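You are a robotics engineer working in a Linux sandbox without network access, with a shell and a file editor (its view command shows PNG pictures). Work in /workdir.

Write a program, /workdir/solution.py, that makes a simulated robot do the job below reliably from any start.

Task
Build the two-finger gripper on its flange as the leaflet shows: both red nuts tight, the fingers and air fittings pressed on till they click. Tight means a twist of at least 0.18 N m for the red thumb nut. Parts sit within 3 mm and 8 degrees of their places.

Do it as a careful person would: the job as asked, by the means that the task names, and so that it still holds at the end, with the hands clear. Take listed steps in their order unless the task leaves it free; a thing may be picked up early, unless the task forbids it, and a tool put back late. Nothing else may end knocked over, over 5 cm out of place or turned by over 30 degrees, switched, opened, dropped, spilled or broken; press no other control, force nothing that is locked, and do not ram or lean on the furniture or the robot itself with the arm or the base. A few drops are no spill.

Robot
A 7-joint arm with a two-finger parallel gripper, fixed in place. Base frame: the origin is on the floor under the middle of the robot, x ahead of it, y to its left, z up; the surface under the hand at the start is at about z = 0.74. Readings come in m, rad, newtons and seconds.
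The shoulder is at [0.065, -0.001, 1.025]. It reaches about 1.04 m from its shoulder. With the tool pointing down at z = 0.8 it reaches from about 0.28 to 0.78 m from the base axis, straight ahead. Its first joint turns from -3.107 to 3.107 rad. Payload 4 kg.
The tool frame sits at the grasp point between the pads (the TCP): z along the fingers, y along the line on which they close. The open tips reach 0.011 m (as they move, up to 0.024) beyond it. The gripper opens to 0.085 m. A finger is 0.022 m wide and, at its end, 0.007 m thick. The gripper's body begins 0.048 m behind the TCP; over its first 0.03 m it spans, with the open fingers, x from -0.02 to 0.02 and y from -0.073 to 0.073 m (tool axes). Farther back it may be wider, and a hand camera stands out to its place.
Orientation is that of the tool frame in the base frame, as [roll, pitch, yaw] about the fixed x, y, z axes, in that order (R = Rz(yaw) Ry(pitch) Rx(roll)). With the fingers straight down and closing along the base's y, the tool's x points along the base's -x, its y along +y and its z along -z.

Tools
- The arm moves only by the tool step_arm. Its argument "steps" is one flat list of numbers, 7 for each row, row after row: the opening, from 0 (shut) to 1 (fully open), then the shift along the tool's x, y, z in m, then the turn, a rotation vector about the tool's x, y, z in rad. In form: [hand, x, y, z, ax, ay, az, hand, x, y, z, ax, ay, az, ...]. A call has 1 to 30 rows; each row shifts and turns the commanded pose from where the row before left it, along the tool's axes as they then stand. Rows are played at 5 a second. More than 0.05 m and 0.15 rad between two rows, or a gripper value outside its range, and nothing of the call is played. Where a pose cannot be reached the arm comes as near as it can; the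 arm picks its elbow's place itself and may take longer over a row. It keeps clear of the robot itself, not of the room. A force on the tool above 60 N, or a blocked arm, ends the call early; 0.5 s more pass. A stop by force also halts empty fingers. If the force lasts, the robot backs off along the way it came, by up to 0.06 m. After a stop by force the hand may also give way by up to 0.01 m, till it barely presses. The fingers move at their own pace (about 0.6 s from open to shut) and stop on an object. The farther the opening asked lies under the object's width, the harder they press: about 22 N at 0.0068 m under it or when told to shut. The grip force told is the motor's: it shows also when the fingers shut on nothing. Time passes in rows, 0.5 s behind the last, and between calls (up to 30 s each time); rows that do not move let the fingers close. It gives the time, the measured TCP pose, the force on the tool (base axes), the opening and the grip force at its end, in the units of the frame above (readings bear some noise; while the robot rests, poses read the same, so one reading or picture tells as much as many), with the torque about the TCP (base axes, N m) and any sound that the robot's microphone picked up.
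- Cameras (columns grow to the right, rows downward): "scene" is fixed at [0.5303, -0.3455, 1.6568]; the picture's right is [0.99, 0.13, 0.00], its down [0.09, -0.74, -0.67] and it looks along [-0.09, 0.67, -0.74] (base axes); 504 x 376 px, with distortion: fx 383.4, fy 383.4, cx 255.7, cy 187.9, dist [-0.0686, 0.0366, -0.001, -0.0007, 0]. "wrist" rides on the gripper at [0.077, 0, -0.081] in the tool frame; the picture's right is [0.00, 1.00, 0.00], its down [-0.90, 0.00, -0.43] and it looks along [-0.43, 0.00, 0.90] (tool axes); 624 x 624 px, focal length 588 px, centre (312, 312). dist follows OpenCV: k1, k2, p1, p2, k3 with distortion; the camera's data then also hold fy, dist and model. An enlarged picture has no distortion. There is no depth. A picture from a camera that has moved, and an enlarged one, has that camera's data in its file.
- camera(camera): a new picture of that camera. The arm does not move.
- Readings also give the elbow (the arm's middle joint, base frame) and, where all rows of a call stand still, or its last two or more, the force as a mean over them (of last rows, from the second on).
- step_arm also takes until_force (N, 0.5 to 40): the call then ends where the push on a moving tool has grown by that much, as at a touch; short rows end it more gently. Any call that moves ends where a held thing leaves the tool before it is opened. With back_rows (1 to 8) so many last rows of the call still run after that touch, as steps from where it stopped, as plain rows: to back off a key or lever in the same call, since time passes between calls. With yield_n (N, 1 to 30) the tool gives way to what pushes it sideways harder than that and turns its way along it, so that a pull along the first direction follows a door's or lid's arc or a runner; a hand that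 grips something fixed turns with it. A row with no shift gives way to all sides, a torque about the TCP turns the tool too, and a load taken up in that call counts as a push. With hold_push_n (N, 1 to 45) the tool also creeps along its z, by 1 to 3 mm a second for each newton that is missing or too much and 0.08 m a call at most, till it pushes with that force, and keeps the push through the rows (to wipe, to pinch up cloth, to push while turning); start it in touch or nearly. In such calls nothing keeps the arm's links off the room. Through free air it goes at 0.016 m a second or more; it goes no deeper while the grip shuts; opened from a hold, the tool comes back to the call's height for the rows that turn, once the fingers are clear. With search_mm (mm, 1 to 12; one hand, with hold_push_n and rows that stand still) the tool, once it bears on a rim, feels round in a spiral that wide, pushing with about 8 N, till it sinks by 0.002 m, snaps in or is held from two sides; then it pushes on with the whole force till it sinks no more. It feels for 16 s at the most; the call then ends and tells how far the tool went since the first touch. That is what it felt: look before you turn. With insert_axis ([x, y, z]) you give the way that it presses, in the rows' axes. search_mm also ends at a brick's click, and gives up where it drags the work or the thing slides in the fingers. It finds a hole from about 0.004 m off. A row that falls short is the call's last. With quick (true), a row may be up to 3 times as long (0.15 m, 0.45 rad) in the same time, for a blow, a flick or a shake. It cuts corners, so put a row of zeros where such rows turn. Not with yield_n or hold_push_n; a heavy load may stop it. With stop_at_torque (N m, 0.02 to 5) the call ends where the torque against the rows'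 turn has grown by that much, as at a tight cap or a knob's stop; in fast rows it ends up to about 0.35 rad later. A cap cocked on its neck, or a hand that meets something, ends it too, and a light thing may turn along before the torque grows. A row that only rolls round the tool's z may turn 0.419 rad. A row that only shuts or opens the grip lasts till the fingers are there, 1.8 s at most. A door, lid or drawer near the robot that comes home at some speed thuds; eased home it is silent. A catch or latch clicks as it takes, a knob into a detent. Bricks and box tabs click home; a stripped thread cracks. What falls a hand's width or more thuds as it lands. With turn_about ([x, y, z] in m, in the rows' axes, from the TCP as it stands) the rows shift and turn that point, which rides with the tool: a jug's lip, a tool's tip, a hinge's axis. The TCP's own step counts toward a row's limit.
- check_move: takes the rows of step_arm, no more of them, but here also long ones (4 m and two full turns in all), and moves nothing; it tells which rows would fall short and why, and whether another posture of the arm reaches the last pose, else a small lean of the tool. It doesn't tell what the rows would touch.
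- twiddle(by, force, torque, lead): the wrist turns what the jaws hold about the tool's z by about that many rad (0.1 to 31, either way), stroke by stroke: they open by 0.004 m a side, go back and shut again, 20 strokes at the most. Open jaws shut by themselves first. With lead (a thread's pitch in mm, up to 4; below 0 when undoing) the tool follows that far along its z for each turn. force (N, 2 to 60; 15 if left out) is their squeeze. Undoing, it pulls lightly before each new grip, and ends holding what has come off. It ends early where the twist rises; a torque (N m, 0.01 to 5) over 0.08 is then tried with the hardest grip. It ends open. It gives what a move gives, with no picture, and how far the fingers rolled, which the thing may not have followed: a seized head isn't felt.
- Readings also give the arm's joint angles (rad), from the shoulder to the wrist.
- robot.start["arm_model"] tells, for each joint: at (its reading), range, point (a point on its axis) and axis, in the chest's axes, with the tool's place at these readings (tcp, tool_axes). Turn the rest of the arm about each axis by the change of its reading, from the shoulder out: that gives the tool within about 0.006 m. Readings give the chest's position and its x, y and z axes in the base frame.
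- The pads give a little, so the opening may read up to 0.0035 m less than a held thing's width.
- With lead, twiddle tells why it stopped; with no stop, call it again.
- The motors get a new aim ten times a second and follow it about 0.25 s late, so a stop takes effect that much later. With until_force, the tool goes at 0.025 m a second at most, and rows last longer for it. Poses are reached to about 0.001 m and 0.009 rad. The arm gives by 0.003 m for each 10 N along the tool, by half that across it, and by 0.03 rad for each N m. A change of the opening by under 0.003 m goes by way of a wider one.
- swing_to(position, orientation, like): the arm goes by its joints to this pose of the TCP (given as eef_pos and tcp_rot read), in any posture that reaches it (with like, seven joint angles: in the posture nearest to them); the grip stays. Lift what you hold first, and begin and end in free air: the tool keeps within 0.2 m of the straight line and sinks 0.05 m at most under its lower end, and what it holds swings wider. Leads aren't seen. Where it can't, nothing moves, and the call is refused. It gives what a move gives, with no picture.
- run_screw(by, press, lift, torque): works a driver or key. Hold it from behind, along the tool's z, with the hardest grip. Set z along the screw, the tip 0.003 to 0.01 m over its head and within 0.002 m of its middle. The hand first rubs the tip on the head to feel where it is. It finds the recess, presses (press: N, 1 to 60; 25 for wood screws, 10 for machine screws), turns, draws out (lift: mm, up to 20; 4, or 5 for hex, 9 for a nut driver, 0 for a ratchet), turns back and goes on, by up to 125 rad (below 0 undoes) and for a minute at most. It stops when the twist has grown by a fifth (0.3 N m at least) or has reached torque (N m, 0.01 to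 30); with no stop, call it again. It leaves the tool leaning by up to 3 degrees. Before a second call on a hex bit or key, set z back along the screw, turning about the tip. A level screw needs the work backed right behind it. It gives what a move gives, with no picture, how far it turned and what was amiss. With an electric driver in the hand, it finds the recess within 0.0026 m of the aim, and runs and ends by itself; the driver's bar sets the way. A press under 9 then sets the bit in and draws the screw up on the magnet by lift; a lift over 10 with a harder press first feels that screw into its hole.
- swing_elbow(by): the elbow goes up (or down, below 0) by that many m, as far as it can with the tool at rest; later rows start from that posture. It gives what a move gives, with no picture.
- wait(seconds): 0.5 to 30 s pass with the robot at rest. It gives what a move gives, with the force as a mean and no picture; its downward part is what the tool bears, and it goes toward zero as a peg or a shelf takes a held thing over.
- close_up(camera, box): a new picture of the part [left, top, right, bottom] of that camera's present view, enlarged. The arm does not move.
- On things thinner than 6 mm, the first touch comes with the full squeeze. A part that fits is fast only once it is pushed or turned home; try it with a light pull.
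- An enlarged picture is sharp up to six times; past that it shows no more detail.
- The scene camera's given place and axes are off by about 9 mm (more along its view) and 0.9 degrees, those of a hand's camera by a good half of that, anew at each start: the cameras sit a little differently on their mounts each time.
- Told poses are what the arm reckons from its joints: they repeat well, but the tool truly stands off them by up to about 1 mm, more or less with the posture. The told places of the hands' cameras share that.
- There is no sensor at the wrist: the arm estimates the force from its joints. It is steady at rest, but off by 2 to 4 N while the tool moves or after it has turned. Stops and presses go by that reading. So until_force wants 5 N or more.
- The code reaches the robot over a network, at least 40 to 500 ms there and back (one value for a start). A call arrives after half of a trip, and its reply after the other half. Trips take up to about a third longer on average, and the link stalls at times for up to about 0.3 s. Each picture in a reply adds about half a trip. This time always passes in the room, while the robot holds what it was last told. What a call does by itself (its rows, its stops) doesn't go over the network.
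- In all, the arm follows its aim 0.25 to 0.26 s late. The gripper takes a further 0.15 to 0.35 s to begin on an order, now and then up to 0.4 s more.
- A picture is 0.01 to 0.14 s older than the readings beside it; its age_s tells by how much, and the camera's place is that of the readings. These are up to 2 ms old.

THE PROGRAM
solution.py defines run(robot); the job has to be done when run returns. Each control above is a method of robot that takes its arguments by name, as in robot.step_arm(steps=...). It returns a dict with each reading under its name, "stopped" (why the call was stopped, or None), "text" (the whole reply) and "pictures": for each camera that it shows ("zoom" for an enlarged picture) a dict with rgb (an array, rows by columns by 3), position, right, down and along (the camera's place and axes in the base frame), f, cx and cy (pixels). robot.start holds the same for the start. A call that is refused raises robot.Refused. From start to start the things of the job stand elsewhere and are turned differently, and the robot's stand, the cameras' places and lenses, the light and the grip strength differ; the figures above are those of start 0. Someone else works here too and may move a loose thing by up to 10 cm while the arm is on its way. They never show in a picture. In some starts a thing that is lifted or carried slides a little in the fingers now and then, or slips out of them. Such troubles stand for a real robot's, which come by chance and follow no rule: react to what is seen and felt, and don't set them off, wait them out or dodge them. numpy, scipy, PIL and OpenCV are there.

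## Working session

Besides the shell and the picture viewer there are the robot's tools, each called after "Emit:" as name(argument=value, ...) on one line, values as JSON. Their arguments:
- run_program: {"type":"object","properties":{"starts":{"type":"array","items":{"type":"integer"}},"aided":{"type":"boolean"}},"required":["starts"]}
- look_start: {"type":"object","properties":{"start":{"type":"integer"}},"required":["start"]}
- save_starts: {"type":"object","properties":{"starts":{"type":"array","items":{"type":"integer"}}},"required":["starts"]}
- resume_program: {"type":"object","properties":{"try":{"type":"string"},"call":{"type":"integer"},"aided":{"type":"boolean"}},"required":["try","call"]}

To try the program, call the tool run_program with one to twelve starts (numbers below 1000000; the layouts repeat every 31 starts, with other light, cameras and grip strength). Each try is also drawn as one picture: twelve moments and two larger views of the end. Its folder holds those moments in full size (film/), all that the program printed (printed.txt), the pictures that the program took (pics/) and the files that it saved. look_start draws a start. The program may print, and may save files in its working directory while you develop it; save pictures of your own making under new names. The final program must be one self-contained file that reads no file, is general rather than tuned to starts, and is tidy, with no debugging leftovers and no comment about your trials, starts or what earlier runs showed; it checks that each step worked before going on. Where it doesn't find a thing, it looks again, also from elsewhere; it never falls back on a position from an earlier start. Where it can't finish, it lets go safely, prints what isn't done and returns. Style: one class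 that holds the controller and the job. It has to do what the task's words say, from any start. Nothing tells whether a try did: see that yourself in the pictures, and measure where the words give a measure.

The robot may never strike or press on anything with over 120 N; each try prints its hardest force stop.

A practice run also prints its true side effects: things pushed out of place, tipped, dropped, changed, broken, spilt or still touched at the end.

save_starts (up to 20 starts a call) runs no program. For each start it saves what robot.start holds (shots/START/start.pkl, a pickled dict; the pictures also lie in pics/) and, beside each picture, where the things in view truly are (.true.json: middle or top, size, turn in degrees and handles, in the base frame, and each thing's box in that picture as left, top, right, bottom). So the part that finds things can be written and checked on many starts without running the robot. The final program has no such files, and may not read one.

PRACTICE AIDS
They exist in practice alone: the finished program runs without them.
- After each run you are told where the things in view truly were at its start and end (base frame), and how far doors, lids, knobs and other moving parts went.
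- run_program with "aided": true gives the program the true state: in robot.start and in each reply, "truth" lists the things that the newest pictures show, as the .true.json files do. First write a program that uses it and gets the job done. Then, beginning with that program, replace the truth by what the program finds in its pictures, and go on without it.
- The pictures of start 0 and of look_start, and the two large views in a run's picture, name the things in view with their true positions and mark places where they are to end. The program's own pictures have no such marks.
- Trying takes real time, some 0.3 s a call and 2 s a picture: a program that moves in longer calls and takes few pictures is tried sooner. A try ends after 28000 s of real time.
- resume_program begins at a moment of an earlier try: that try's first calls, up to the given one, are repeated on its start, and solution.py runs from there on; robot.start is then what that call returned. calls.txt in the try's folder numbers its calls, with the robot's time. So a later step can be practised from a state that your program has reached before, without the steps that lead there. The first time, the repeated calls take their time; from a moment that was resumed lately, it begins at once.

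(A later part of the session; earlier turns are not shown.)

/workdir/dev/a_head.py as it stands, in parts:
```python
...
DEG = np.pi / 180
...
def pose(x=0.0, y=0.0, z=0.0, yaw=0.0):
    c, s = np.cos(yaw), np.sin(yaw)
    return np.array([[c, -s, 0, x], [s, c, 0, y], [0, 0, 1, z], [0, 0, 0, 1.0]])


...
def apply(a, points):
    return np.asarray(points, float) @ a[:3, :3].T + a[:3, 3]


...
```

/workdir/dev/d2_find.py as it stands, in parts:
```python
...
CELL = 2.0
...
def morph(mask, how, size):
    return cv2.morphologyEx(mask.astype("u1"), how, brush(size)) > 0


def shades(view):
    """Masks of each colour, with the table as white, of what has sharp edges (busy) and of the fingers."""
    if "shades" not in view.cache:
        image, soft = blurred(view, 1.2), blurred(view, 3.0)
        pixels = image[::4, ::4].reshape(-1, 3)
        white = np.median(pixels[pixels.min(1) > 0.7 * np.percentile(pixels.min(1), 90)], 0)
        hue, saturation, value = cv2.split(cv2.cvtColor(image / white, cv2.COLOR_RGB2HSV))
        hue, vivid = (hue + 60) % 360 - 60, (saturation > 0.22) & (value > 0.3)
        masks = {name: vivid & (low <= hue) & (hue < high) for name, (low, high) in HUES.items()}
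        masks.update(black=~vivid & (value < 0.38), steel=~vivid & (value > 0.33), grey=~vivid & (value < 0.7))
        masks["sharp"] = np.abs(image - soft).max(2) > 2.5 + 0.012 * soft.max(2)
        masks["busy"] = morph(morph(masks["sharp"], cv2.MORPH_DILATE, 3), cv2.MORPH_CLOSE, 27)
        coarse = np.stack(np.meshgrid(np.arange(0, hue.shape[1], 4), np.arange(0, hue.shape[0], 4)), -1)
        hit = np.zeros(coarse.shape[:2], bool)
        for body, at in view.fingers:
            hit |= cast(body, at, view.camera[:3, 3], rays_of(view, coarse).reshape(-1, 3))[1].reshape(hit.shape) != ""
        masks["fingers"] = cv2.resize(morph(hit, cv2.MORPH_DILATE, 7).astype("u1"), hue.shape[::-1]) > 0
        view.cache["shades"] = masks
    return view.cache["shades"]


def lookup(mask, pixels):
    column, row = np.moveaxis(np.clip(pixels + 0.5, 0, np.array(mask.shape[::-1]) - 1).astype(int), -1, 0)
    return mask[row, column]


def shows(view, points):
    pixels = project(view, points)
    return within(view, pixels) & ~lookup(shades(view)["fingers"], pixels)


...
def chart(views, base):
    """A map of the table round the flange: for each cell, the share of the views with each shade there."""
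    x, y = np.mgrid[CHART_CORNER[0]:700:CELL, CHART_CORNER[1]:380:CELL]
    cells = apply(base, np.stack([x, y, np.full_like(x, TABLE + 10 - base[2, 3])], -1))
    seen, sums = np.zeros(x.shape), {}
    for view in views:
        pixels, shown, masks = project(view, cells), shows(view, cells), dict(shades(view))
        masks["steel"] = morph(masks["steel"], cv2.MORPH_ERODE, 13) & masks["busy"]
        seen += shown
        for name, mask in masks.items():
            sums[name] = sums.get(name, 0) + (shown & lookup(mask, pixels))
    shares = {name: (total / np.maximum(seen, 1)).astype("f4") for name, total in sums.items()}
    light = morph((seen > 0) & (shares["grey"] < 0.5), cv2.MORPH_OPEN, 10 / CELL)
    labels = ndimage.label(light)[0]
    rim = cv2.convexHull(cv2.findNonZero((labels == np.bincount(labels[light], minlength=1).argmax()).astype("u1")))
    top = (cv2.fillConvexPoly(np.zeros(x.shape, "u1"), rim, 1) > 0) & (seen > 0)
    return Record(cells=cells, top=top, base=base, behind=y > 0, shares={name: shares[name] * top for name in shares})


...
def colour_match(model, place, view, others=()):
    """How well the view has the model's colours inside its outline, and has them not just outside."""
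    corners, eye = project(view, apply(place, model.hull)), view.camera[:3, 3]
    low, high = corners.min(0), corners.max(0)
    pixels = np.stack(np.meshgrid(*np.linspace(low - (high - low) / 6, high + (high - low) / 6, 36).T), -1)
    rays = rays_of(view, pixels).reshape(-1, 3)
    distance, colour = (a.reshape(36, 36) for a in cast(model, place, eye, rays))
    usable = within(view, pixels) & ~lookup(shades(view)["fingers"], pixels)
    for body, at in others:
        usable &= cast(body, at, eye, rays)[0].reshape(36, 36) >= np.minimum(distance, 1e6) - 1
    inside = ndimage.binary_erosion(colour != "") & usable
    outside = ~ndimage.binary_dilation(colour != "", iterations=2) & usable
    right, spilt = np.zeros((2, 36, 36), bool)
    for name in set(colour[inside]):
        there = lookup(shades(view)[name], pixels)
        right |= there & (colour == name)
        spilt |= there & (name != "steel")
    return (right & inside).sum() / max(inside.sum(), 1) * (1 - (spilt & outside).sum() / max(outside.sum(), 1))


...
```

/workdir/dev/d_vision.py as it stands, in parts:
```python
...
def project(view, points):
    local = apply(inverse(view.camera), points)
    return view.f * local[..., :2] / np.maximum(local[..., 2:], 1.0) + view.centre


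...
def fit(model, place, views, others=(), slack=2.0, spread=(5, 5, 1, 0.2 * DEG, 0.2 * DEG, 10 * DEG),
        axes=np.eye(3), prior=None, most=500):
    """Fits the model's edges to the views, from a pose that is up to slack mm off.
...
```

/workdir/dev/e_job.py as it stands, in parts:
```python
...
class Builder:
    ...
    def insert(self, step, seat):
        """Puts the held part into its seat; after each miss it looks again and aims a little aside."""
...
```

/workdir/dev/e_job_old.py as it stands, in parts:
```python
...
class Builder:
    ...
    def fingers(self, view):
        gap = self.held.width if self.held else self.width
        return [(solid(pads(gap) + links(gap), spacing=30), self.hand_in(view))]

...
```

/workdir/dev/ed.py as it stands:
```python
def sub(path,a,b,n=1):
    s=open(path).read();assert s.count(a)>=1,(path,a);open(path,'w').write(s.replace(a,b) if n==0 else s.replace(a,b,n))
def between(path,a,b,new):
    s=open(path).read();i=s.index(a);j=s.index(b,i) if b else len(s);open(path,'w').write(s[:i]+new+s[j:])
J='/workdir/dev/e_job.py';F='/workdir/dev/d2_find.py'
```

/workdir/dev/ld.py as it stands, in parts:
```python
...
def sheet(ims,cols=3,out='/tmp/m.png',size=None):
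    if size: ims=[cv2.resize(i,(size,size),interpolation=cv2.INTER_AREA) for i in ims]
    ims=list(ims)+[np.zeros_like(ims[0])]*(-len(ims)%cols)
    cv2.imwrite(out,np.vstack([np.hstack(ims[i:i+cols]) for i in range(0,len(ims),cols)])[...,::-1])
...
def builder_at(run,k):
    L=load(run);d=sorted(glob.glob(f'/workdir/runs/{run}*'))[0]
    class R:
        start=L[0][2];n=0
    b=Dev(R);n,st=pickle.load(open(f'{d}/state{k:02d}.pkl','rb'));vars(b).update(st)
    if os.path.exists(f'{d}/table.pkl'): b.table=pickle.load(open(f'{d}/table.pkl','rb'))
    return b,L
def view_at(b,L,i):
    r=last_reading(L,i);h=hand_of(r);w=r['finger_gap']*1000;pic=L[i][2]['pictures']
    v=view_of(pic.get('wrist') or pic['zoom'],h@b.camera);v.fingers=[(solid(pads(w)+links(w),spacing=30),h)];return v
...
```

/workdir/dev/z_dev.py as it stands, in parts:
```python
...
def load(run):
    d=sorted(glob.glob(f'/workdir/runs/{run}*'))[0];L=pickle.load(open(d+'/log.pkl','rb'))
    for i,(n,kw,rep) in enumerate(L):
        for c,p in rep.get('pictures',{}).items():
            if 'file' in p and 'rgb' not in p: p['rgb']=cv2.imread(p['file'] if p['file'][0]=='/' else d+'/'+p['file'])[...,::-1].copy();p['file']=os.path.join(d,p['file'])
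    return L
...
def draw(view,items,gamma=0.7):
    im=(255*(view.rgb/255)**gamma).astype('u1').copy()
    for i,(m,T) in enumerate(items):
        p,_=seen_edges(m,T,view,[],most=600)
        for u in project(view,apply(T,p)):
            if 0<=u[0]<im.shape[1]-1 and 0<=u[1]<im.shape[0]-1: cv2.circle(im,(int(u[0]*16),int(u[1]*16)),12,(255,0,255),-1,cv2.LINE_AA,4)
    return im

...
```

Emit:
run_program(starts=[46,69,42,77,74,65,41,71])

```text
start 46: the program ran to its end; ended at 1791 s after 880 calls; force stops 0; side effects: none; picture: runs/034_start46/film.png
truly, at the start (base frame, m): gripper housing middle [0.414, 0.57, 0.749], turned 47.0 degrees; brass pinion middle [0.512, 0.165, 0.746], turned 87.0 degrees; gripper cover middle [0.847, 0.263, 0.744], turned 123.0 degrees; toothed rack middle [0.428, 0.47, 0.755], turned 28.0 degrees; finger tip middle [0.41, 0.255, 0.749], turned -33.0 degrees; toothed rack middle [0.559, 0.499, 0.755], turned -7.0 degrees; dowel pin middle [0.387, 0.42, 0.75], turned -76.0 degrees; finger tip middle [0.713, 0.342, 0.749], turned 149.0 degrees; jaw sensor middle [0.186, 0.439, 0.757], turned 62.0 degrees; snap-on finger middle [0.658, 0.354, 0.764], turned 123.0 degrees; red thumb nut middle [0.722, 0.053, 0.747], turned 76.0 degrees; air fitting middle [0.288, 0.495, 0.754], turned 38.0 degrees; snap-on finger middle [0.422, 0.178, 0.764], turned -131.0 degrees; red thumb nut middle [0.594, 0.236, 0.747], turned 70.0 degrees; air fitting middle [0.279, 0.347, 0.754], turned 166.0 degrees; parts block middle [0.256, 0.447, 0.747], turned -45.0 degrees
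truly, at the end (base frame, m): gripper housing middle [0.497, 0.356, 0.765], turned -45.0 degrees; gripper cover middle [0.507, 0.366, 0.778], turned -45.0 degrees; toothed rack middle [0.524, 0.373, 0.777], turned -45.0 degrees; dowel pin middle [0.537, 0.336, 0.772], turned -112.0 degrees; finger tip middle [0.526, 0.347, 0.83], turned -135.0 degrees; toothed rack middle [0.491, 0.358, 0.777], turned 135.0 degrees; dowel pin middle [0.477, 0.395, 0.772], turned -72.0 degrees; finger tip middle [0.489, 0.384, 0.83], turned -45.0 degrees; jaw sensor middle [0.477, 0.335, 0.779], turned -77.0 degrees; snap-on finger middle [0.482, 0.378, 0.807], turned 135.0 degrees; red thumb nut middle [0.555, 0.317, 0.789], turned 72.0 degrees; air fitting middle [0.453, 0.359, 0.781], turned 15.0 degrees; snap-on finger middle [0.533, 0.354, 0.807], turned -44.0 degrees; red thumb nut middle [0.459, 0.414, 0.789], turned 57.0 degrees; air fitting middle [0.501, 0.311, 0.781], turned 135.0 degrees; parts block middle [0.256, 0.447, 0.747], turned -45.0 degrees
{4: 'assembly', 6: 'assembly', 9: 'assembly', 12: 'carry', 15: 'assembly'}
Step 5, dowel: forced drop assembly
Step 7, cover: forced drop assembly
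Step 7, cover: stopped in row 17: the held thing left the tool; the commanded pose is now the measured one
Step 7, cover: the fingers did not close on it
Step 10, finger: stopped in row 12: the held thing left the tool; the commanded pose is now the measured one
Step 13, tip: forced drop carry
Step 16, sensor: forced drop assembly
END t 1791.0 calls 880 built 16

start 69: the program ran to its end; ended at 1797 s after 807 calls; force stops 0; side effects: none; picture: runs/034_start69/film.png
truly, at the start (base frame, m): gripper housing middle [0.272, 0.599, 0.749], turned -29.0 degrees; brass pinion middle [0.491, 0.52, 0.746], turned 50.0 degrees; gripper cover middle [0.655, 0.245, 0.744], turned -54.0 degrees; toothed rack middle [0.273, 0.359, 0.755], turned -72.0 degrees; dowel pin middle [0.262, 0.307, 0.75], turned -131.0 degrees; finger tip middle [0.42, 0.184, 0.749], turned 4.0 degrees; toothed rack middle [0.156, 0.566, 0.755], turned 140.0 degrees; dowel pin middle [0.009, 0.532, 0.75], turned 14.0 degrees; finger tip middle [0.508, 0.144, 0.749], turned 115.0 degrees; jaw sensor middle [0.221, 0.334, 0.757], turned 146.0 degrees; snap-on finger middle [0.567, 0.343, 0.764], turned 159.0 degrees; red thumb nut middle [0.552, 0.178, 0.747], turned 114.0 degrees; air fitting middle [0.345, 0.675, 0.754], turned -77.0 degrees; snap-on finger middle [0.482, 0.223, 0.764], turned -49.0 degrees; red thumb nut middle [0.358, 0.264, 0.747], turned -153.0 degrees; air fitting middle [0.443, 0.487, 0.754], turned 55.0 degrees
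truly, at the end (base frame, m): gripper housing middle [0.392, 0.392, 0.765], turned -45.0 degrees; gripper cover middle [0.401, 0.401, 0.778], turned 135.0 degrees; toothed rack middle [0.385, 0.393, 0.777], turned 135.0 degrees; dowel pin middle [0.372, 0.431, 0.772], turned 8.0 degrees; finger tip middle [0.42, 0.184, 0.749], turned 4.0 degrees; toothed rack middle [0.417, 0.409, 0.777], turned -45.0 degrees; finger tip middle [0.508, 0.144, 0.749], turned 115.0 degrees; jaw sensor middle [0.221, 0.334, 0.757], turned 146.0 degrees; snap-on finger middle [0.332, 0.489, 0.756], turned 40.0 degrees; red thumb nut middle [0.353, 0.449, 0.789], turned 114.0 degrees; air fitting middle [0.345, 0.675, 0.754], turned -77.0 degrees; snap-on finger middle [0.425, 0.388, 0.808], turned -45.0 degrees; red thumb nut middle [0.449, 0.353, 0.789], turned -174.0 degrees; air fitting middle [0.462, 0.536, 0.747], turned -43.0 degrees; parts block middle [0.15, 0.482, 0.747], turned -45.0 degrees; gripper leaflet middle [0.617, 0.629, 0.873], turned -44.0 degrees
{0: 'assembly', 2: 'carry', 5: 'assembly', 7: 'carry', 10: 'assembly'}
Step 1, housing: forced drop assembly
Step 3, rack: forced drop carry
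miss rack 11.2; Step 6, dowel: forced drop assembly
Step 8, nut: forced drop carry
Step 9, nut: it slipped out of the fingers
Step 11, finger: forced drop assembly
Step 11, finger: stopped in row 7: the held thing left the tool; the commanded pose is now the measured one
Step 11, finger: stopped in row 7: the held thing left the tool; the commanded pose is now the measured one
Step 11, finger: the fingers did not close on it
Stopped: the finger could not be fitted. Parts not fitted: finger, tip, tip, fitting, fitting, sensor.
END t 1796.7 calls 807 built 10

start 42: the program ran to its end; ended at 1885 s after 897 calls; force stops 0; side effects: gr tip0 on the floor; picture: runs/034_start42/film.png
truly, at the start (base frame, m): gripper housing middle [0.446, 0.574, 0.749], turned 55.0 degrees; brass pinion middle [0.786, 0.337, 0.746], turned -139.0 degrees; gripper cover middle [0.85, 0.235, 0.744], turned -24.0 degrees; toothed rack middle [0.432, 0.277, 0.755], turned -122.0 degrees; dowel pin middle [0.289, 0.368, 0.75], turned -82.0 degrees; finger tip middle [0.551, 0.218, 0.749], turned 15.0 degrees; toothed rack middle [0.496, 0.263, 0.755], turned 13.0 degrees; dowel pin middle [0.297, 0.551, 0.75], turned 20.0 degrees; finger tip middle [0.697, 0.293, 0.749], turned 0.0 degrees; jaw sensor middle [0.227, 0.469, 0.757], turned 130.0 degrees; snap-on finger middle [0.611, 0.205, 0.764], turned 142.0 degrees; red thumb nut middle [0.766, 0.149, 0.747], turned 85.0 degrees; air fitting middle [0.649, 0.468, 0.754], turned 79.0 degrees; snap-on finger middle [0.679, 0.206, 0.764], turned 18.0 degrees; red thumb nut middle [0.588, 0.067, 0.747], turned 31.0 degrees; air fitting middle [0.501, 0.448, 0.754], turned -111.0 degrees
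truly, at the end (base frame, m): gripper housing middle [0.569, 0.356, 0.765], turned -45.0 degrees; gripper cover middle [0.578, 0.366, 0.778], turned -45.0 degrees; toothed rack middle [0.562, 0.359, 0.777], turned 135.0 degrees; dowel pin middle [0.608, 0.336, 0.772], turned -95.0 degrees; toothed rack middle [0.594, 0.374, 0.777], turned -45.0 degrees; dowel pin middle [0.548, 0.395, 0.772], turned -31.0 degrees; finger tip middle [0.596, 0.348, 0.83], turned -44.0 degrees; jaw sensor middle [0.227, 0.469, 0.757], turned 130.0 degrees; snap-on finger middle [0.554, 0.378, 0.807], turned 135.0 degrees; red thumb nut middle [0.53, 0.414, 0.789], turned 88.0 degrees; air fitting middle [0.663, 0.49, 0.747], turned 155.0 degrees; snap-on finger middle [0.603, 0.355, 0.807], turned -45.0 degrees; red thumb nut middle [0.626, 0.317, 0.789], turned 12.0 degrees; air fitting middle [0.501, 0.448, 0.754], turned -111.0 degrees; gripper leaflet middle [0.824, 0.535, 0.873], turned -41.0 degrees; parts block middle [0.327, 0.447, 0.747], turned -45.0 degrees
{1: 'assembly', 5: 'carry', 6: 'assembly', 10: 'assembly', 13: 'assembly'}
Step 2, pinion: forced drop assembly
Step 6, dowel: forced drop carry
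Step 7, cover: stopped in row 4: the held thing left the tool; the commanded pose is now the measured one
Step 7, cover: forced drop assembly
Step 11, finger: forced drop assembly
Step 12, tip: stopped in row 8: the held thing left the tool; the commanded pose is now the measured one
Step 13, tip: it was not found
Step 13, tip: it was not found
Step 13, tip: it was not found
Step 13, tip: the arm fell short of a pose
Stopped: the tip could not be fitted. Parts not fitted: tip, fitting, fitting, sensor.
END t 1884.9 calls 897 built 12

start 77: the program ran to its end; ended at 1841 s after 814 calls; force stops 0; side effects: none; picture: runs/034_start77/film.png
truly, at the start (base frame, m): gripper housing middle [0.414, 0.57, 0.749], turned 47.0 degrees; brass pinion middle [0.512, 0.165, 0.746], turned 87.0 degrees; gripper cover middle [0.847, 0.263, 0.744], turned 123.0 degrees; toothed rack middle [0.428, 0.47, 0.755], turned 28.0 degrees; finger tip middle [0.41, 0.255, 0.749], turned -33.0 degrees; toothed rack middle [0.559, 0.499, 0.755], turned -7.0 degrees; dowel pin middle [0.387, 0.42, 0.75], turned -76.0 degrees; finger tip middle [0.713, 0.342, 0.749], turned 149.0 degrees; jaw sensor middle [0.186, 0.439, 0.757], turned 62.0 degrees; snap-on finger middle [0.658, 0.354, 0.764], turned 123.0 degrees; red thumb nut middle [0.722, 0.053, 0.747], turned 76.0 degrees; air fitting middle [0.288, 0.495, 0.754], turned 38.0 degrees; snap-on finger middle [0.422, 0.178, 0.764], turned -131.0 degrees; red thumb nut middle [0.594, 0.236, 0.747], turned 70.0 degrees; air fitting middle [0.279, 0.347, 0.754], turned 166.0 degrees; parts block middle [0.256, 0.447, 0.747], turned -45.0 degrees
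truly, at the end (base frame, m): gripper housing middle [0.497, 0.356, 0.765], turned -45.0 degrees; gripper cover middle [0.507, 0.366, 0.778], turned -45.0 degrees; toothed rack middle [0.524, 0.373, 0.777], turned -45.0 degrees; dowel pin middle [0.478, 0.395, 0.772], turned 175.0 degrees; finger tip middle [0.41, 0.255, 0.749], turned -33.0 degrees; toothed rack middle [0.491, 0.357, 0.777], turned 135.0 degrees; dowel pin middle [0.537, 0.336, 0.772], turned -129.0 degrees; finger tip middle [0.713, 0.342, 0.749], turned 149.0 degrees; jaw sensor middle [0.186, 0.439, 0.757], turned 62.0 degrees; snap-on finger middle [0.533, 0.353, 0.807], turned -45.0 degrees; red thumb nut middle [0.555, 0.317, 0.789], turned 75.0 degrees; air fitting middle [0.287, 0.495, 0.754], turned 36.0 degrees; snap-on finger middle [0.422, 0.178, 0.764], turned -131.0 degrees; red thumb nut middle [0.459, 0.414, 0.789], turned 47.0 degrees; air fitting middle [0.279, 0.347, 0.754], turned 166.0 degrees; parts block middle [0.256, 0.447, 0.747], turned -45.0 degrees
{1: 'carry', 4: 'carry', 6: 'carry', 8: 'assembly', 10: 'carry'}
Step 2, pinion: forced drop carry
Step 4, rack: stopped in row 4: the held thing left the tool; the commanded pose is now the measured one
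miss rack 11.0; Step 5, dowel: forced drop carry
Step 7, cover: forced drop carry
Step 9, nut: forced drop assembly
Step 11, finger: it was not found
Step 11, finger: it was not found
Step 11, finger: it is not where it was seen
Step 11, finger: it was not found
Stopped: the finger could not be fitted. Parts not fitted: finger, tip, tip, fitting, fitting, sensor.
END t 1840.6 calls 814 built 10

start 74: the program ran to its end; ended at 1707 s after 875 calls; force stops 0; side effects: none; picture: runs/034_start74/film.png
truly, at the start (base frame, m): gripper housing middle [0.211, 0.664, 0.749], turned -135.0 degrees; brass pinion middle [0.408, 0.251, 0.746], turned -96.0 degrees; gripper cover middle [0.497, 0.115, 0.744], turned -18.0 degrees; toothed rack middle [0.214, 0.544, 0.755], turned -152.0 degrees; dowel pin middle [0.105, 0.571, 0.75], turned -63.0 degrees; finger tip middle [0.231, 0.263, 0.749], turned -28.0 degrees; toothed rack middle [0.318, 0.583, 0.755], turned 30.0 degrees; dowel pin middle [0.24, 0.377, 0.75], turned -20.0 degrees; finger tip middle [0.609, 0.303, 0.749], turned 50.0 degrees; jaw sensor middle [0.401, 0.458, 0.757], turned -122.0 degrees; snap-on finger middle [0.559, 0.289, 0.764], turned -138.0 degrees; red thumb nut middle [0.171, 0.487, 0.747], turned -105.0 degrees; air fitting middle [0.318, 0.248, 0.754], turned -12.0 degrees; snap-on finger middle [0.464, 0.434, 0.764], turned 153.0 degrees; red thumb nut middle [0.494, 0.385, 0.747], turned -13.0 degrees; air fitting middle [0.052, 0.404, 0.754], turned -25.0 degrees
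truly, at the end (base frame, m): gripper housing middle [0.321, 0.391, 0.765], turned -45.0 degrees; gripper cover middle [0.331, 0.401, 0.778], turned 135.0 degrees; toothed rack middle [0.347, 0.408, 0.777], turned -45.0 degrees; dowel pin middle [0.361, 0.371, 0.772], turned -104.0 degrees; finger tip middle [0.313, 0.419, 0.83], turned 45.0 degrees; toothed rack middle [0.315, 0.393, 0.777], turned 134.0 degrees; dowel pin middle [0.301, 0.43, 0.772], turned 3.0 degrees; finger tip middle [0.349, 0.382, 0.83], turned -135.0 degrees; jaw sensor middle [0.3, 0.37, 0.779], turned -132.0 degrees; snap-on finger middle [0.356, 0.389, 0.807], turned -45.0 degrees; red thumb nut middle [0.378, 0.353, 0.789], turned -171.0 degrees; air fitting middle [0.324, 0.346, 0.781], turned 15.0 degrees; snap-on finger middle [0.306, 0.412, 0.807], turned 135.0 degrees; red thumb nut middle [0.282, 0.449, 0.789], turned -38.0 degrees; air fitting middle [0.276, 0.394, 0.781], turned -44.0 degrees; parts block middle [0.079, 0.482, 0.747], turned -45.0 degrees
{0: 'carry', 3: 'assembly', 11: 'carry', 13: 'assembly', 14: 'assembly'}
Step 1, housing: forced drop carry
Step 2, pinion: the fingers did not close on it
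Step 4, rack: forced drop assembly
miss rack 10.8; Step 12, tip: forced drop carry
Step 14, fitting: forced drop assembly
Step 15, fitting: forced drop assembly
END t 1707.2 calls 875 built 16

start 65: the program ran to its end; ended at 2942 s after 1511 calls; force stops 0; side effects: none; picture: runs/034_start65/film.png
truly, at the start (base frame, m): gripper housing middle [0.385, 0.607, 0.749], turned -164.0 degrees; brass pinion middle [0.368, 0.447, 0.746], turned 50.0 degrees; gripper cover middle [0.643, 0.026, 0.744], turned -60.0 degrees; toothed rack middle [0.531, 0.554, 0.755], turned -116.0 degrees; dowel pin middle [0.421, 0.316, 0.75], turned 160.0 degrees; finger tip middle [0.673, 0.425, 0.749], turned 17.0 degrees; toothed rack middle [0.313, 0.494, 0.755], turned -76.0 degrees; dowel pin middle [0.355, 0.331, 0.75], turned -76.0 degrees; finger tip middle [0.75, 0.193, 0.749], turned -148.0 degrees; jaw sensor middle [0.453, 0.171, 0.757], turned -42.0 degrees; snap-on finger middle [0.551, 0.489, 0.764], turned 43.0 degrees; red thumb nut middle [0.504, 0.227, 0.747], turned -73.0 degrees; air fitting middle [0.364, 0.256, 0.754], turned 128.0 degrees; snap-on finger middle [0.749, 0.049, 0.764], turned -143.0 degrees; red thumb nut middle [0.685, 0.362, 0.747], turned -97.0 degrees; air fitting middle [0.241, 0.548, 0.754], turned 82.0 degrees
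truly, at the end (base frame, m): gripper housing middle [0.497, 0.356, 0.765], turned -45.0 degrees; gripper cover middle [0.507, 0.366, 0.778], turned -45.0 degrees; toothed rack middle [0.523, 0.374, 0.777], turned -45.0 degrees; dowel pin middle [0.536, 0.336, 0.772], turned 149.0 degrees; finger tip middle [0.525, 0.348, 0.83], turned 135.0 degrees; toothed rack middle [0.492, 0.357, 0.777], turned 134.0 degrees; dowel pin middle [0.477, 0.396, 0.772], turned -94.0 degrees; finger tip middle [0.489, 0.384, 0.83], turned -135.0 degrees; jaw sensor middle [0.476, 0.335, 0.779], turned 61.0 degrees; snap-on finger middle [0.532, 0.354, 0.807], turned -45.0 degrees; red thumb nut middle [0.459, 0.414, 0.789], turned 53.0 degrees; air fitting middle [0.5, 0.311, 0.781], turned 135.0 degrees; snap-on finger middle [0.483, 0.377, 0.807], turned 135.0 degrees; red thumb nut middle [0.555, 0.317, 0.789], turned -132.0 degrees; air fitting middle [0.452, 0.359, 0.781], turned 75.0 degrees; parts block middle [0.256, 0.447, 0.747], turned -45.0 degrees
{3: 'assembly', 6: 'assembly', 7: 'assembly', 9: 'carry', 15: 'assembly'}
Step 2, pinion: the fingers did not close on it
Step 3, rack: stopped in row 11: the held thing left the tool; the commanded pose is now the measured one
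miss rack 11.0; Step 4, rack: forced drop assembly
Step 4, rack: the fingers did not close on it
Step 7, cover: forced drop assembly
Step 7, cover: it is not where it was seen
Step 7, cover: stopped in row 15: the held thing left the tool; the commanded pose is now the measured one
Step 8, nut: forced drop assembly
Step 10, finger: forced drop carry
miss finger 8.0; miss finger 8.1; miss finger 8.0; miss finger 8.0; miss finger 8.3; miss finger 7.9; miss finger 8.2; Step 10, finger: it does not go in
miss finger 8.3; miss finger 8.6; miss finger 8.4; miss finger 8.3; miss finger 8.5; miss finger 8.7; miss finger 8.4; Step 10, finger: it does not go in
Step 11, finger: stopped in row 16: the held thing left the tool; the commanded pose is now the measured one
Step 13, tip: stopped in row 10: the held thing left the tool; the commanded pose is now the measured one
Step 16, sensor: forced drop assembly
END t 2942.1 calls 1511 built 16

start 41: the program ran to its end; ended at 15 s after 8 calls; force stops 0; side effects: none; picture: runs/034_start41/film.png
truly, at the start (base frame, m): gripper housing middle [0.409, 0.516, 0.749], turned -159.0 degrees; brass pinion middle [0.714, 0.278, 0.746], turned 104.0 degrees; gripper cover middle [0.677, -0.04, 0.744], turned 127.0 degrees; toothed rack middle [0.569, 0.403, 0.755], turned 119.0 degrees; dowel pin middle [0.309, 0.582, 0.75], turned 164.0 degrees; finger tip middle [0.491, 0.122, 0.749], turned -53.0 degrees; toothed rack middle [0.512, 0.398, 0.755], turned 119.0 degrees; dowel pin middle [0.463, 0.141, 0.75], turned -110.0 degrees; finger tip middle [0.715, 0.13, 0.749], turned -134.0 degrees; jaw sensor middle [0.639, 0.243, 0.757], turned -124.0 degrees; snap-on finger middle [0.599, 0.061,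 0.764], turned 58.0 degrees; red thumb nut middle [0.596, 0.136, 0.747], turned 177.0 degrees; air fitting middle [0.379, 0.264, 0.754], turned 21.0 degrees; snap-on finger middle [0.673, 0.345, 0.764], turned 126.0 degrees; red thumb nut middle [0.424, 0.223, 0.747], turned 35.0 degrees; air fitting middle [0.39, 0.182, 0.754], turned 72.0 degrees
truly, at the end (base frame, m): gripper housing middle [0.409, 0.516, 0.749], turned -159.0 degrees; brass pinion middle [0.714, 0.278, 0.746], turned 104.0 degrees; gripper cover middle [0.677, -0.04, 0.744], turned 127.0 degrees; toothed rack middle [0.569, 0.403, 0.755], turned 119.0 degrees; dowel pin middle [0.309, 0.582, 0.75], turned 164.0 degrees; finger tip middle [0.491, 0.122, 0.749], turned -53.0 degrees; toothed rack middle [0.512, 0.398, 0.755], turned 119.0 degrees; dowel pin middle [0.463, 0.141, 0.75], turned -110.0 degrees; finger tip middle [0.715, 0.13, 0.749], turned -134.0 degrees; jaw sensor middle [0.639, 0.243, 0.757], turned -124.0 degrees; snap-on finger middle [0.599, 0.061, 0.764], turned 58.0 degrees; red thumb nut middle [0.596, 0.136, 0.747], turned 177.0 degrees; air fitting middle [0.379, 0.264, 0.754], turned 21.0 degrees; snap-on finger middle [0.673, 0.345, 0.764], turned 126.0 degrees; red thumb nut middle [0.424, 0.223, 0.747], turned 35.0 degrees; air fitting middle [0.39, 0.182, 0.754], turned 72.0 degrees
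Stopped: the arm fell short of a pose. Parts not fitted: housing, pinion, rack, rack, dowel, dowel, cover, nut, nut, finger, finger, tip, tip, fitting, fitting, sensor.
END t 14.9 calls 8 built 0

start 71: the program ran to its end; ended at 1960 s after 1015 calls; force stops 0; side effects: gr sensor on the floor; picture: runs/034_start71/film.png
truly, at the start (base frame, m): gripper housing middle [0.379, 0.49, 0.749], turned 53.0 degrees; brass pinion middle [0.663, 0.272, 0.746], turned -162.0 degrees; gripper cover middle [0.718, 0.097, 0.744], turned -106.0 degrees; toothed rack middle [0.267, 0.551, 0.755], turned -112.0 degrees; dowel pin middle [0.171, 0.388, 0.75], turned 53.0 degrees; finger tip middle [0.463, 0.196, 0.749], turned 83.0 degrees; toothed rack middle [0.543, 0.412, 0.755], turned -42.0 degrees; dowel pin middle [0.247, 0.498, 0.75], turned -128.0 degrees; finger tip middle [0.555, 0.045, 0.749], turned 172.0 degrees; jaw sensor middle [0.365, 0.327, 0.757], turned -72.0 degrees; snap-on finger middle [0.394, 0.251, 0.764], turned 80.0 degrees; red thumb nut middle [0.603, 0.253, 0.747], turned -175.0 degrees; air fitting middle [0.364, 0.677, 0.754], turned 130.0 degrees; snap-on finger middle [0.477, 0.111, 0.764], turned -17.0 degrees; red thumb nut middle [0.591, 0.348, 0.747], turned 90.0 degrees; air fitting middle [0.389, 0.181, 0.754], turned -111.0 degrees
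truly, at the end (base frame, m): gripper housing middle [0.462, 0.321, 0.765], turned -45.0 degrees; gripper cover middle [0.472, 0.331, 0.778], turned -45.0 degrees; dowel pin middle [0.442, 0.36, 0.772], turned -4.0 degrees; finger tip middle [0.49, 0.312, 0.83], turned -135.0 degrees; toothed rack middle [0.456, 0.323, 0.777], turned 134.0 degrees; finger tip middle [0.454, 0.349, 0.83], turned 45.0 degrees; jaw sensor middle [0.382, 0.156, 0.006], turned 47.0 degrees; snap-on finger middle [0.497, 0.319, 0.807], turned -45.0 degrees; red thumb nut middle [0.52, 0.282, 0.789], turned 158.0 degrees; air fitting middle [0.417, 0.324, 0.781], turned 75.0 degrees; snap-on finger middle [0.447, 0.343, 0.807], turned 135.0 degrees; red thumb nut middle [0.424, 0.378, 0.789], turned 96.0 degrees; air fitting middle [0.465, 0.276, 0.781], turned -105.0 degrees; parts block middle [0.221, 0.412, 0.747], turned -45.0 degrees; gripper leaflet middle [0.657, 0.564, 0.873], turned -44.0 degrees
Step 1, housing: it slipped out of the fingers
{5: 'assembly', 6: 'assembly', 9: 'assembly', 11: 'assembly', 15: 'assembly'}
miss rack 11.7; Step 6, dowel: forced drop assembly
Step 7, cover: stopped in row 4: the held thing left the tool; the commanded pose is now the measured one
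Step 9, nut: the fingers did not close on it
Step 10, finger: forced drop assembly
Step 10, finger: stopped in row 8: the held thing left the tool; the commanded pose is now the measured one
Step 11, finger: stopped in row 7: the held thing left the tool; the commanded pose is now the measured one
Step 12, tip: forced drop assembly
Step 16, sensor: forced drop assembly
Step 16, sensor: it was not found
Step 16, sensor: it was not found
Step 16, sensor: it was not found
Stopped: the sensor could not be fitted. Parts not fitted: sensor.
END t 1959.6 calls 1015 built 15
```

```bash
cd /workdir/runs; cat 034_start41/dev.txt; python - <<'EOF'
import pickle,numpy as np
L=pickle.load(open('034_start41/log.pkl','rb'))
for i,(n,kw,r) in enumerate(L):
    if 'eef_pos' in r: print(i,n,len(kw.get('steps',[]))//7,np.round(np.array(r['eef_pos'])*1000),np.round(np.degrees(r['tcp_rot'])),np.round(np.degrees(r['joint angles'])),r.get('stopped'));print('    ',r['text'][:300].replace('\n',' '))
    else: print(i,n,kw)
EOF
```

```text
#4 RECOVER
0 start 0 [ 468.  -68. 1064.] [180.   0. 180.] [  14.   15.   32.   87.   -8.   80. -162.] None
     t: 0.0 eef_pos: [0.4679, -0.0684, 1.0636] tcp_rot: [3.142, 0.0, 3.141] ft_force: [0.0, 0.0, 0.0] ft_torque: [0.0, 0.0, 0.0] finger_gap: 0.0853 finger_force: 0.0 joint angles: [0.248, 0.267, 0.555, 1.522, -0.141, 1.393, -2.824] elbow: [0.172, 0.0219, 1.4299] chest position: [0.0001, -0.0, 1.0248] che
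1 close_up {'camera': 'scene', 'box': [0, 0, 504, 376]}
2 step_arm 3 [ 468.  -68. 1064.] [180.   0. 180.] [  14.   15.   32.   87.   -8.   80. -162.] None
     t: 2.3 eef_pos: [0.4679, -0.0684, 1.0636] tcp_rot: [3.142, 0.0, 3.141] ft_force: [0.4, -0.2, -0.2] mean force: [0.53, -0.3, -0.04] ft_torque: [0.02, 0.04, -0.03] finger_gap: 0.0853 finger_force: 0.2 joint angles: [0.248, 0.267, 0.555, 1.522, -0.141, 1.393, -2.824] elbow: [0.172, 0.0219, 1.4299] join
3 swing_to 0 [ 468.  -69. 1064.] [-180.    0.  180.] [ -19.   15.  -12.   86.    3.   79. -173.] None
     t: 5.2 eef_pos: [0.4677, -0.0686, 1.0635] tcp_rot: [-3.14, 0.004, 3.141] ft_force: [2.0, -2.5, 0.5] ft_torque: [0.24, 0.21, -0.01] finger_gap: 0.0853 finger_force: 0.1 joint angles: [-0.332, 0.26, -0.215, 1.506, 0.058, 1.379, -3.028] elbow: [0.1589, -0.04, 1.4321] chest position: [0.0001, -0.0, 1.02
4 step_arm 24 [ 489.   77. 1052.] [171.   1. 130.] [  53.   62.  124.   94.  -66.  118. -175.] None
     t: 8.6 eef_pos: [0.4889, 0.077, 1.0519] tcp_rot: [2.984, 0.023, 2.276] ft_force: [1.9, -2.3, -0.9] ft_torque: [0.35, -0.01, -0.14] finger_gap: 0.0853 finger_force: 0.1 joint angles: [0.922, 1.087, 2.171, 1.642, -1.15, 2.053, -3.061] elbow: [0.2991, 0.2889, 1.216] out of reach, approached as far as t
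5 step_arm 1 [ 489.   77. 1052.] [171.   1. 130.] [  53.   62.  124.   94.  -66.  118. -175.] None
     t: 9.5 eef_pos: [0.4888, 0.0766, 1.0518] tcp_rot: [2.985, 0.021, 2.276] ft_force: [2.2, -2.3, -0.9] mean force: [2.09, -2.19, -0.86] ft_torque: [0.33, 0.03, -0.11] finger_gap: 0.0853 finger_force: 0.1 joint angles: [0.92, 1.086, 2.169, 1.642, -1.148, 2.053, -3.061] elbow: [0.2991, 0.2889, 1.216] joi
6 step_arm 3 [ 489.   76. 1052.] [171.   1. 130.] [  53.   62.  124.   94.  -66.  118. -175.] None
     t: 10.7 eef_pos: [0.4888, 0.0765, 1.0517] tcp_rot: [2.985, 0.021, 2.276] ft_force: [2.0, -2.5, -0.8] mean force: [2.13, -2.42, -0.69] ft_torque: [0.36, -0.05, -0.13] finger_gap: 0.0853 finger_force: 0.0 joint angles: [0.92, 1.086, 2.169, 1.642, -1.148, 2.053, -3.061] elbow: [0.2991, 0.2889, 1.216] j
7 step_arm 9 [ 489.   77. 1052.] [-171.   -1.  -54.] [ 15.  12.  10.  93.  -7.  67. -57.] None
     t: 13.6 eef_pos: [0.4891, 0.0768, 1.0517] tcp_rot: [-2.983, -0.009, -0.935] ft_force: [3.8, -1.9, -1.2] ft_torque: [0.14, 0.48, 0.12] finger_gap: 0.0853 finger_force: 0.1 joint angles: [0.262, 0.206, 0.169, 1.621, -0.117, 1.178, -0.997] elbow: [0.1459, 0.017, 1.436] joints allow a turn about the too
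8 step_arm 3 [ 489.   77. 1051.] [-171.   -0.  -54.] [ 15.  12.  10.  93.  -7.  67. -57.] None
     t: 14.9 eef_pos: [0.4893, 0.0773, 1.0513] tcp_rot: [-2.983, -0.007, -0.942] ft_force: [2.7, -2.8, -1.4] mean force: [3.0, -2.51, -1.25] ft_torque: [0.28, 0.39, 0.07] finger_gap: 0.0853 finger_force: 0.1 joint angles: [0.264, 0.208, 0.173, 1.621, -0.119, 1.178, -1.0] elbow: [0.146, 0.0179, 1.4361] jo
```

```bash
cd /workdir/runs; grep -n "SURVEY\|FIND\|RECOVER\|propped\|confirm\|guess finger\|loose finger" 034_start77/dev.txt | cut -c1-420
```

```text
2:#44 SURVEY 0 cpu 13 block(257,447)0.95 housing(405,579)0.95 cover(848,262)0.98 nut(722,52)0.98 nut(595,235)0.97 tip(410,254)1.0 tip(714,341)0.98 pinion(512,164)0.93 sensor(187,439)0.84 fitting(289,495)0.75 fitting(280,347)0.75 finger(667,358)0.87 finger(415,183)0.65 dowel(168,534)0.79 dowel(388,420)0.78 rack(428,472)0.93 rack(561,500)0.87
18:#77 RECOVER
19:#109 SURVEY 1 cpu 12 block(257,447)0.93 cover(848,261)0.98 nut(595,235)0.98 nut(722,52)0.97 tip(411,254)1.0 tip(714,340)0.99 pinion(513,227)0.94 sensor(187,439)0.82 fitting(280,347)0.8 fitting(289,494)0.75 finger(667,358)0.88 finger(415,183)0.6 dowel(168,534)0.85 dowel(388,420)0.81 rack(428,471)0.9 rack(561,500)0.88
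44:#157 RECOVER
45:#190 SURVEY 1 cpu 16 block(257,447)0.93 cover(848,261)0.99 nut(595,235)0.98 nut(722,52)0.96 tip(411,254)1.0 tip(714,341)0.99 sensor(187,439)0.82 fitting(280,347)0.78 fitting(289,494)0.76 finger(667,358)0.88 finger(415,183)0.61 dowel(168,535)0.86 dowel(388,420)0.81 rack(561,498 up0.0)0.9
75:#266 RECOVER
76:#298 SURVEY 1 cpu 10 block(257,446)0.93 cover(848,261)0.98 nut(595,235)0.98 nut(722,52)0.98 tip(411,254)1.0 tip(714,340)1.0 sensor(187,439)0.85 fitting(280,347)0.8 fitting(290,494)0.75 finger(667,357)0.88 finger(416,183)0.61 dowel(310,473 up0.0)0.86 dowel(389,420)0.8
109:#410 SURVEY 1 cpu 10 block(257,446)0.93 cover(823,238)0.98 nut(595,235)0.98 nut(722,51)0.96 tip(411,254)1.0 tip(714,340)1.0 sensor(187,439)0.84 fitting(280,347)0.8 fitting(288,494)0.77 finger(667,358)0.88
115:#422 RECOVER
116:#454 SURVEY 1 cpu 10 block(257,447)0.93 cover(748,264)0.98 nut(722,52)0.97 nut(595,235)0.97 tip(411,254)1.0 tip(714,340)0.99 sensor(187,439)0.83 fitting(280,347)0.81 fitting(288,495)0.77 finger(667,357)0.89 finger(415,183)0.61
141:#507 RECOVER
142:#539 SURVEY 1 cpu 9 block(257,446)0.93 nut(440,458 up-1.0)0.89 tip(410,254)1.0 tip(714,341)1.0 sensor(187,439)0.83 fitting(280,347)0.78 fitting(288,494)0.75 finger(667,358)0.9
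171:#624 guess finger[0.94, 0.94, 0.38, 0.32, 0.34, 0.24, 0.25, 0.94]: score 0.94 n 197 d [-0.04 -0.49 -0.01] [-0.   0.  -0.6]
172:#625 loose finger[(0.93,1278),(0.93,1278),(0.93,1278)]: score 0.93 n 1278 d [-0.14 -0.5   0.02] [-0.   0.  -0.5]
183:#645 RECOVER
184:#677 FIND PROPPED faint []
186:#686 propped finger: score 0.33 n 97 d [-27.68   6.53 -20.39] [165.3  68.8  -2.5]
187:#686 propped finger: score 0.39 n 259 d [-14.24   9.44 -29.88] [  2.8 -96.4 -76.4]
188:#686 propped finger: score 0.21 n 404 d [ 40.32 -25.25  -4.9 ] [103.2 -76.8  95.7]
189:#686 propped finger: score 0.12 n 482 d [-38.65  -1.74   1.51] [64.9 86.6 -5.7]
190:#695 propped finger: score 0.14 n 472 d [-39.1   -9.92 -45.05] [-109.2  -11.6  -35.9]
191:#704 propped finger: score 0.13 n 466 d [-37.19  -0.67 -37.31] [-105.6   11.2  -38.5]
192:#704 SURVEY 1 cpu 194 block(257,446)0.93 tip(411,254)1.0 tip(714,341)0.99 sensor(187,439)0.84 fitting(280,346)0.79 fitting(288,494)0.77
195:#708 RECOVER
196:#740 SURVEY 2 cpu 11 block(257,446)0.95 tip(714,340)1.0 tip(411,254)1.0 sensor(187,439)0.81 fitting(280,347)0.79 fitting(288,495)0.75 finger(415,183)0.75
200:#747 guess finger[0.51, 0.51, 0.24, 0.23, 0.17, 0.18, 0.17, 0.51]: score 0.51 n 188 d [ 0.    0.23 -0.01] [ 0.  -0.  -0.6]
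201:#747 RECOVER
202:#779 FIND PROPPED faint []
204:#788 propped finger: score 0.00 n 0 d [  0.   -9.3 -40.5] [0. 0. 0.]
205:#788 propped finger: score 0.15 n 123 d [-21.44 -25.83  -7.96] [132.7  50.7  26.8]
206:#788 propped finger: score 0.21 n 445 d [ -6.14  22.31 -32.57] [-13.8 115.5 -55.8]
207:#788 propped finger: score 0.10 n 451 d [ 46.59 -18.93 -32.9 ] [110.4 -11.4 -54.9]
208:#797 propped finger: score 0.13 n 366 d [  2.1  -44.7  -60.62] [-66.9 155.5 -27.5]
209:#807 propped finger: score 0.14 n 488 d [-12.63 -39.57 -40.55] [ -85.3 -106.5  -88. ]
210:#807 SURVEY 3 cpu 205 block(257,446)0.94 tip(410,254)0.99 tip(714,341)0.98 sensor(187,439)0.81 fitting(288,494)0.79 fitting(280,346)0.77
213:#811 RECOVER
```

```bash
cd /workdir/runs/034_start77; ls o747* ; sed -n 196,201p dev.txt | cut -c1-250; cd /tmp/w; cat > t7.py <<'EOF'
import sys; sys.path.insert(0,'/workdir/dev')
from ld import *
b,L=builder_at('034_start77',10)
true=pose(422,178,740,-131*DEG)@pose(0,-9.5)
m=b.models['finger']
ims=[]
for i in [i for i in range(646,678) if L[i][0]=='camera']+[747]:
    v=view_at(b,L,i)
    if not shows(v,apply(true,m.middle)): continue
    r=fit(m,true,[v],[],2,(4,4,.05,.001,.001,.1))
    print(i,round(r.score,2),r.count,round(colour_match(m,r.place,v),2),shows(v,apply(r.place,m.hull)).mean(),project(v,apply(true,m.middle)))
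    u=np.clip(project(v,apply(true,m.middle)).astype(int),100,524)
    im=draw(v,[]);ims.append(cv2.resize(im[u[1]-100:u[1]+100,u[0]-100:u[0]+100],(400,400)))
sheet(ims,3)
EOF
python t7.py
```

```text
o747_guess_finger.jpg
#740 SURVEY 2 cpu 11 block(257,446)0.95 tip(714,340)1.0 tip(411,254)1.0 sensor(187,439)0.81 fitting(280,347)0.79 fitting(288,495)0.75 finger(415,183)0.75
#743 base: score 0.97 n 464 d [-0.02  0.11 -0.06] [-0.  0. -0.]
#744 built rack: score 0.85 n 796 d [-0.01 -0.18  0.  ] [-0.3 -0.  -0.4]
#744 PLAN finger t 1662.2 at [415. 183. 740.] up 1.00 cost 0.1/0.5 gap 25.9 pt (0, 0, 27) lean 0/0 roll 26/-83 
#747 guess finger[0.51, 0.51, 0.24, 0.23, 0.17, 0.18, 0.17, 0.51]: score 0.51 n 188 d [ 0.    0.23 -0.01] [ 0.  -0.  -0.6]
#747 RECOVER
665 0.88 682 0.68 0.6388888888888888 [496.13 494.9 ]
668 0.9 707 0.67 1.0 [299.91 543.23]
747 0.89 640 0.59 1.0 [337.67 314.48]
```

View /tmp/m.png

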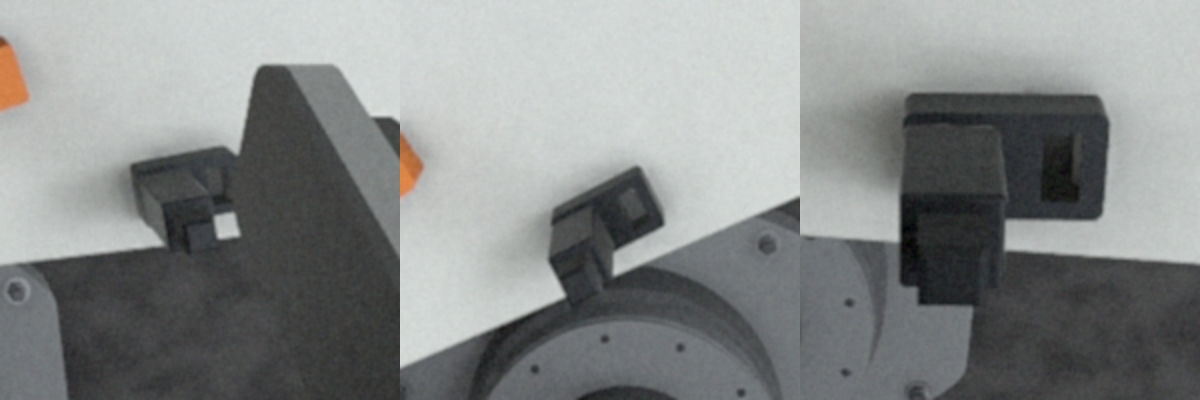

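```bash
cd /workdir/dev; python - <<'EOF'
from ed import *
sub(F,'''def shades(view):
    """Masks of each colour, with the table as white, of what has sharp edges (busy) and of the fingers."""
''','''def spanned(mask):
    """The convex hull of the biggest patch of a mask."""
    labels = ndimage.label(mask)[0]
    rim = cv2.convexHull(cv2.findNonZero((labels == np.bincount(labels[mask], minlength=1).argmax()).astype("u1")))
    return cv2.fillConvexPoly(np.zeros(mask.shape, "u1"), rim, 1) > 0


def shades(view):
    """Masks of each colour (the table counts as white), of the table, of what has sharp edges, and of the fingers."""
''')
sub(F,'''        masks["sharp"] = np.abs(''','''        masks["table"] = spanned(morph(~masks["grey"], cv2.MORPH_OPEN, 9))
        masks["sharp"] = np.abs(''')
between(F,'    light = morph((seen > 0)','    return Record(cells','''    top = spanned(morph((seen > 0) & (shares["grey"] < 0.5), cv2.MORPH_OPEN, 10 / CELL)) & (seen > 0)
''')
sub(F,'''iterations=2) & usable
''','''iterations=2) & usable & lookup(shades(view)["table"], pixels)
''')
EOF
cd /tmp/w; python t7.py; cd /workdir/runs; python - <<'EOF'
import glob,re,collections
low=collections.defaultdict(list)
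for f in sorted(glob.glob('03*/dev.txt')):
    for l in open(f):
        if 'SURVEY 0' in l:
            items=re.findall(r'(\w+)\((-?\d+),(-?\d+)[^)]*\)([\d.]+)',l)
            if len(items)!=17: print(f,'count',len(items),collections.Counter(i[0] for i in items))
            for n,x,y,s in items:
                low[n].append((float(s),f.split('/')[0],x,y))
for n,v in low.items(): v.sort();print(n,'median',v[len(v)//2][0],v[:4])
g=collections.defaultdict(list)
for f in sorted(glob.glob('03*/dev.txt')):
    for l in open(f):
        m=re.match(r'#(\d+) guess (\w+)\[.*score ([\d.]+)',l)
        if m: g[m[2]].append((float(m[3]),f.split('/')[0],m[1]))
for n,v in g.items(): v.sort();print(n,'median',v[len(v)//2][0],[x for x in v if x[0]<0.72][:9])
EOF
```

```text
665 0.88 682 0.99 0.6388888888888888 [496.13 494.9 ]
668 0.9 707 1.0 1.0 [299.91 543.23]
747 0.89 640 1.0 1.0 [337.67 314.48]
030_start13/dev.txt count 11 Counter({'nut': 2, 'tip': 2, 'fitting': 2, 'finger': 2, 'block': 1, 'cover': 1, 'sensor': 1})
030_start13/dev.txt count 11 Counter({'nut': 2, 'tip': 2, 'fitting': 2, 'finger': 2, 'block': 1, 'cover': 1, 'sensor': 1})
031_start46/dev.txt count 11 Counter({'nut': 2, 'tip': 2, 'fitting': 2, 'finger': 2, 'block': 1, 'cover': 1, 'sensor': 1})
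block median 0.95 [(0.91, '031_start64', '150', '411'), (0.92, '031_start96', '255', '446'), (0.93, '032_start34', '256', '446'), (0.93, '034_start74', '79', '481')]
housing median 0.94 [(0.89, '031_start35', '646', '285'), (0.9, '030_start6', '263', '569'), (0.9, '031_start96', '388', '593'), (0.9, '034_start42', '435', '581')]
cover median 0.98 [(0.93, '032_start39', '735', '271'), (0.95, '030_start6', '602', '178'), (0.97, '031_start105', '497', '115'), (0.97, '031_start31', '856', '272')]
nut median 0.96 [(0.89, '031_start63', '511', '427'), (0.9, '031_start35', '494', '-23'), (0.9, '031_start96', '503', '227'), (0.9, '032_start34', '503', '227')]
tip median 1.0 [(0.97, '032_start40', '463', '196'), (0.98, '031_start35', '654', '-373'), (0.98, '031_start96', '672', '426'), (0.98, '034_start77', '714', '341')]
pinion median 0.94 [(0.9, '031_start36', '290', '257'), (0.9, '032_start45', '365', '282'), (0.91, '031_start72', '715', '278'), (0.92, '030_start1', '647', '87')]
sensor median 0.89 [(0.81, '031_start96', '452', '171'), (0.83, '034_start71', '364', '327'), (0.84, '031_start35', '436', '-75'), (0.84, '031_start72', '640', '243')]
fitting median 0.78 [(0.72, '031_start35', '474', '116'), (0.73, '030_start6', '224', '416'), (0.74, '030_start1', '227', '307'), (0.74, '030_start1', '94', '403')]
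finger median 0.88 [(0.64, '031_start46', '414', '184'), (0.64, '031_start46', '414', '184'), (0.64, '034_start46', '414', '184'), (0.65, '034_start77', '415', '183')]
dowel median 0.83 [(0.71, '031_start96', '354', '331'), (0.72, '030_start6', '83', '586'), (0.72, '032_start42', '290', '367'), (0.73, '030_start1', '253', '473')]
rack median 0.92 [(0.75, '031_start96', '533', '553'), (0.82, '030_start6', '74', '391'), (0.86, '030_start2', '252', '217'), (0.87, '031_start64', '252', '217')]
housing median 0.95 [(0.14, '032_start45', '50')]
pinion median 0.91 []
rack median 0.89 [(0.53, '031_start36', '86'), (0.55, '031_start36', '144'), (0.58, '031_start46', '86'), (0.64, '031_start36', '182'), (0.65, '031_start36', '179'), (0.66, '031_start36', '141'), (0.69, '031_start64', '87'), (0.7, '031_start64', '84'), (0.71, '030_start6', '186')]
dowel median 0.93 [(0.61, '032_start42', '293')]
cover median 0.92 [(0.54, '034_start65', '500'), (0.64, '030_start13', '601'), (0.64, '034_start46', '281'), (0.64, '034_start77', '413'), (0.64, '034_start77', '457'), (0.65, '031_start31', '172'), (0.65, '032_start42', '345'), (0.65, '034_start42', '304'), (0.65, '034_start65', '726')]
nut median 0.95 []
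finger median 0.89 [(0.38, '030_start1', '565'), (0.51, '034_start77', '747'), (0.69, '031_start36', '340')]
tip median 1.0 [(0.0, '031_start38', '315')]
fitting median 0.89 []
sensor median 0.86 [(0.63, '034_start71', '816')]
```

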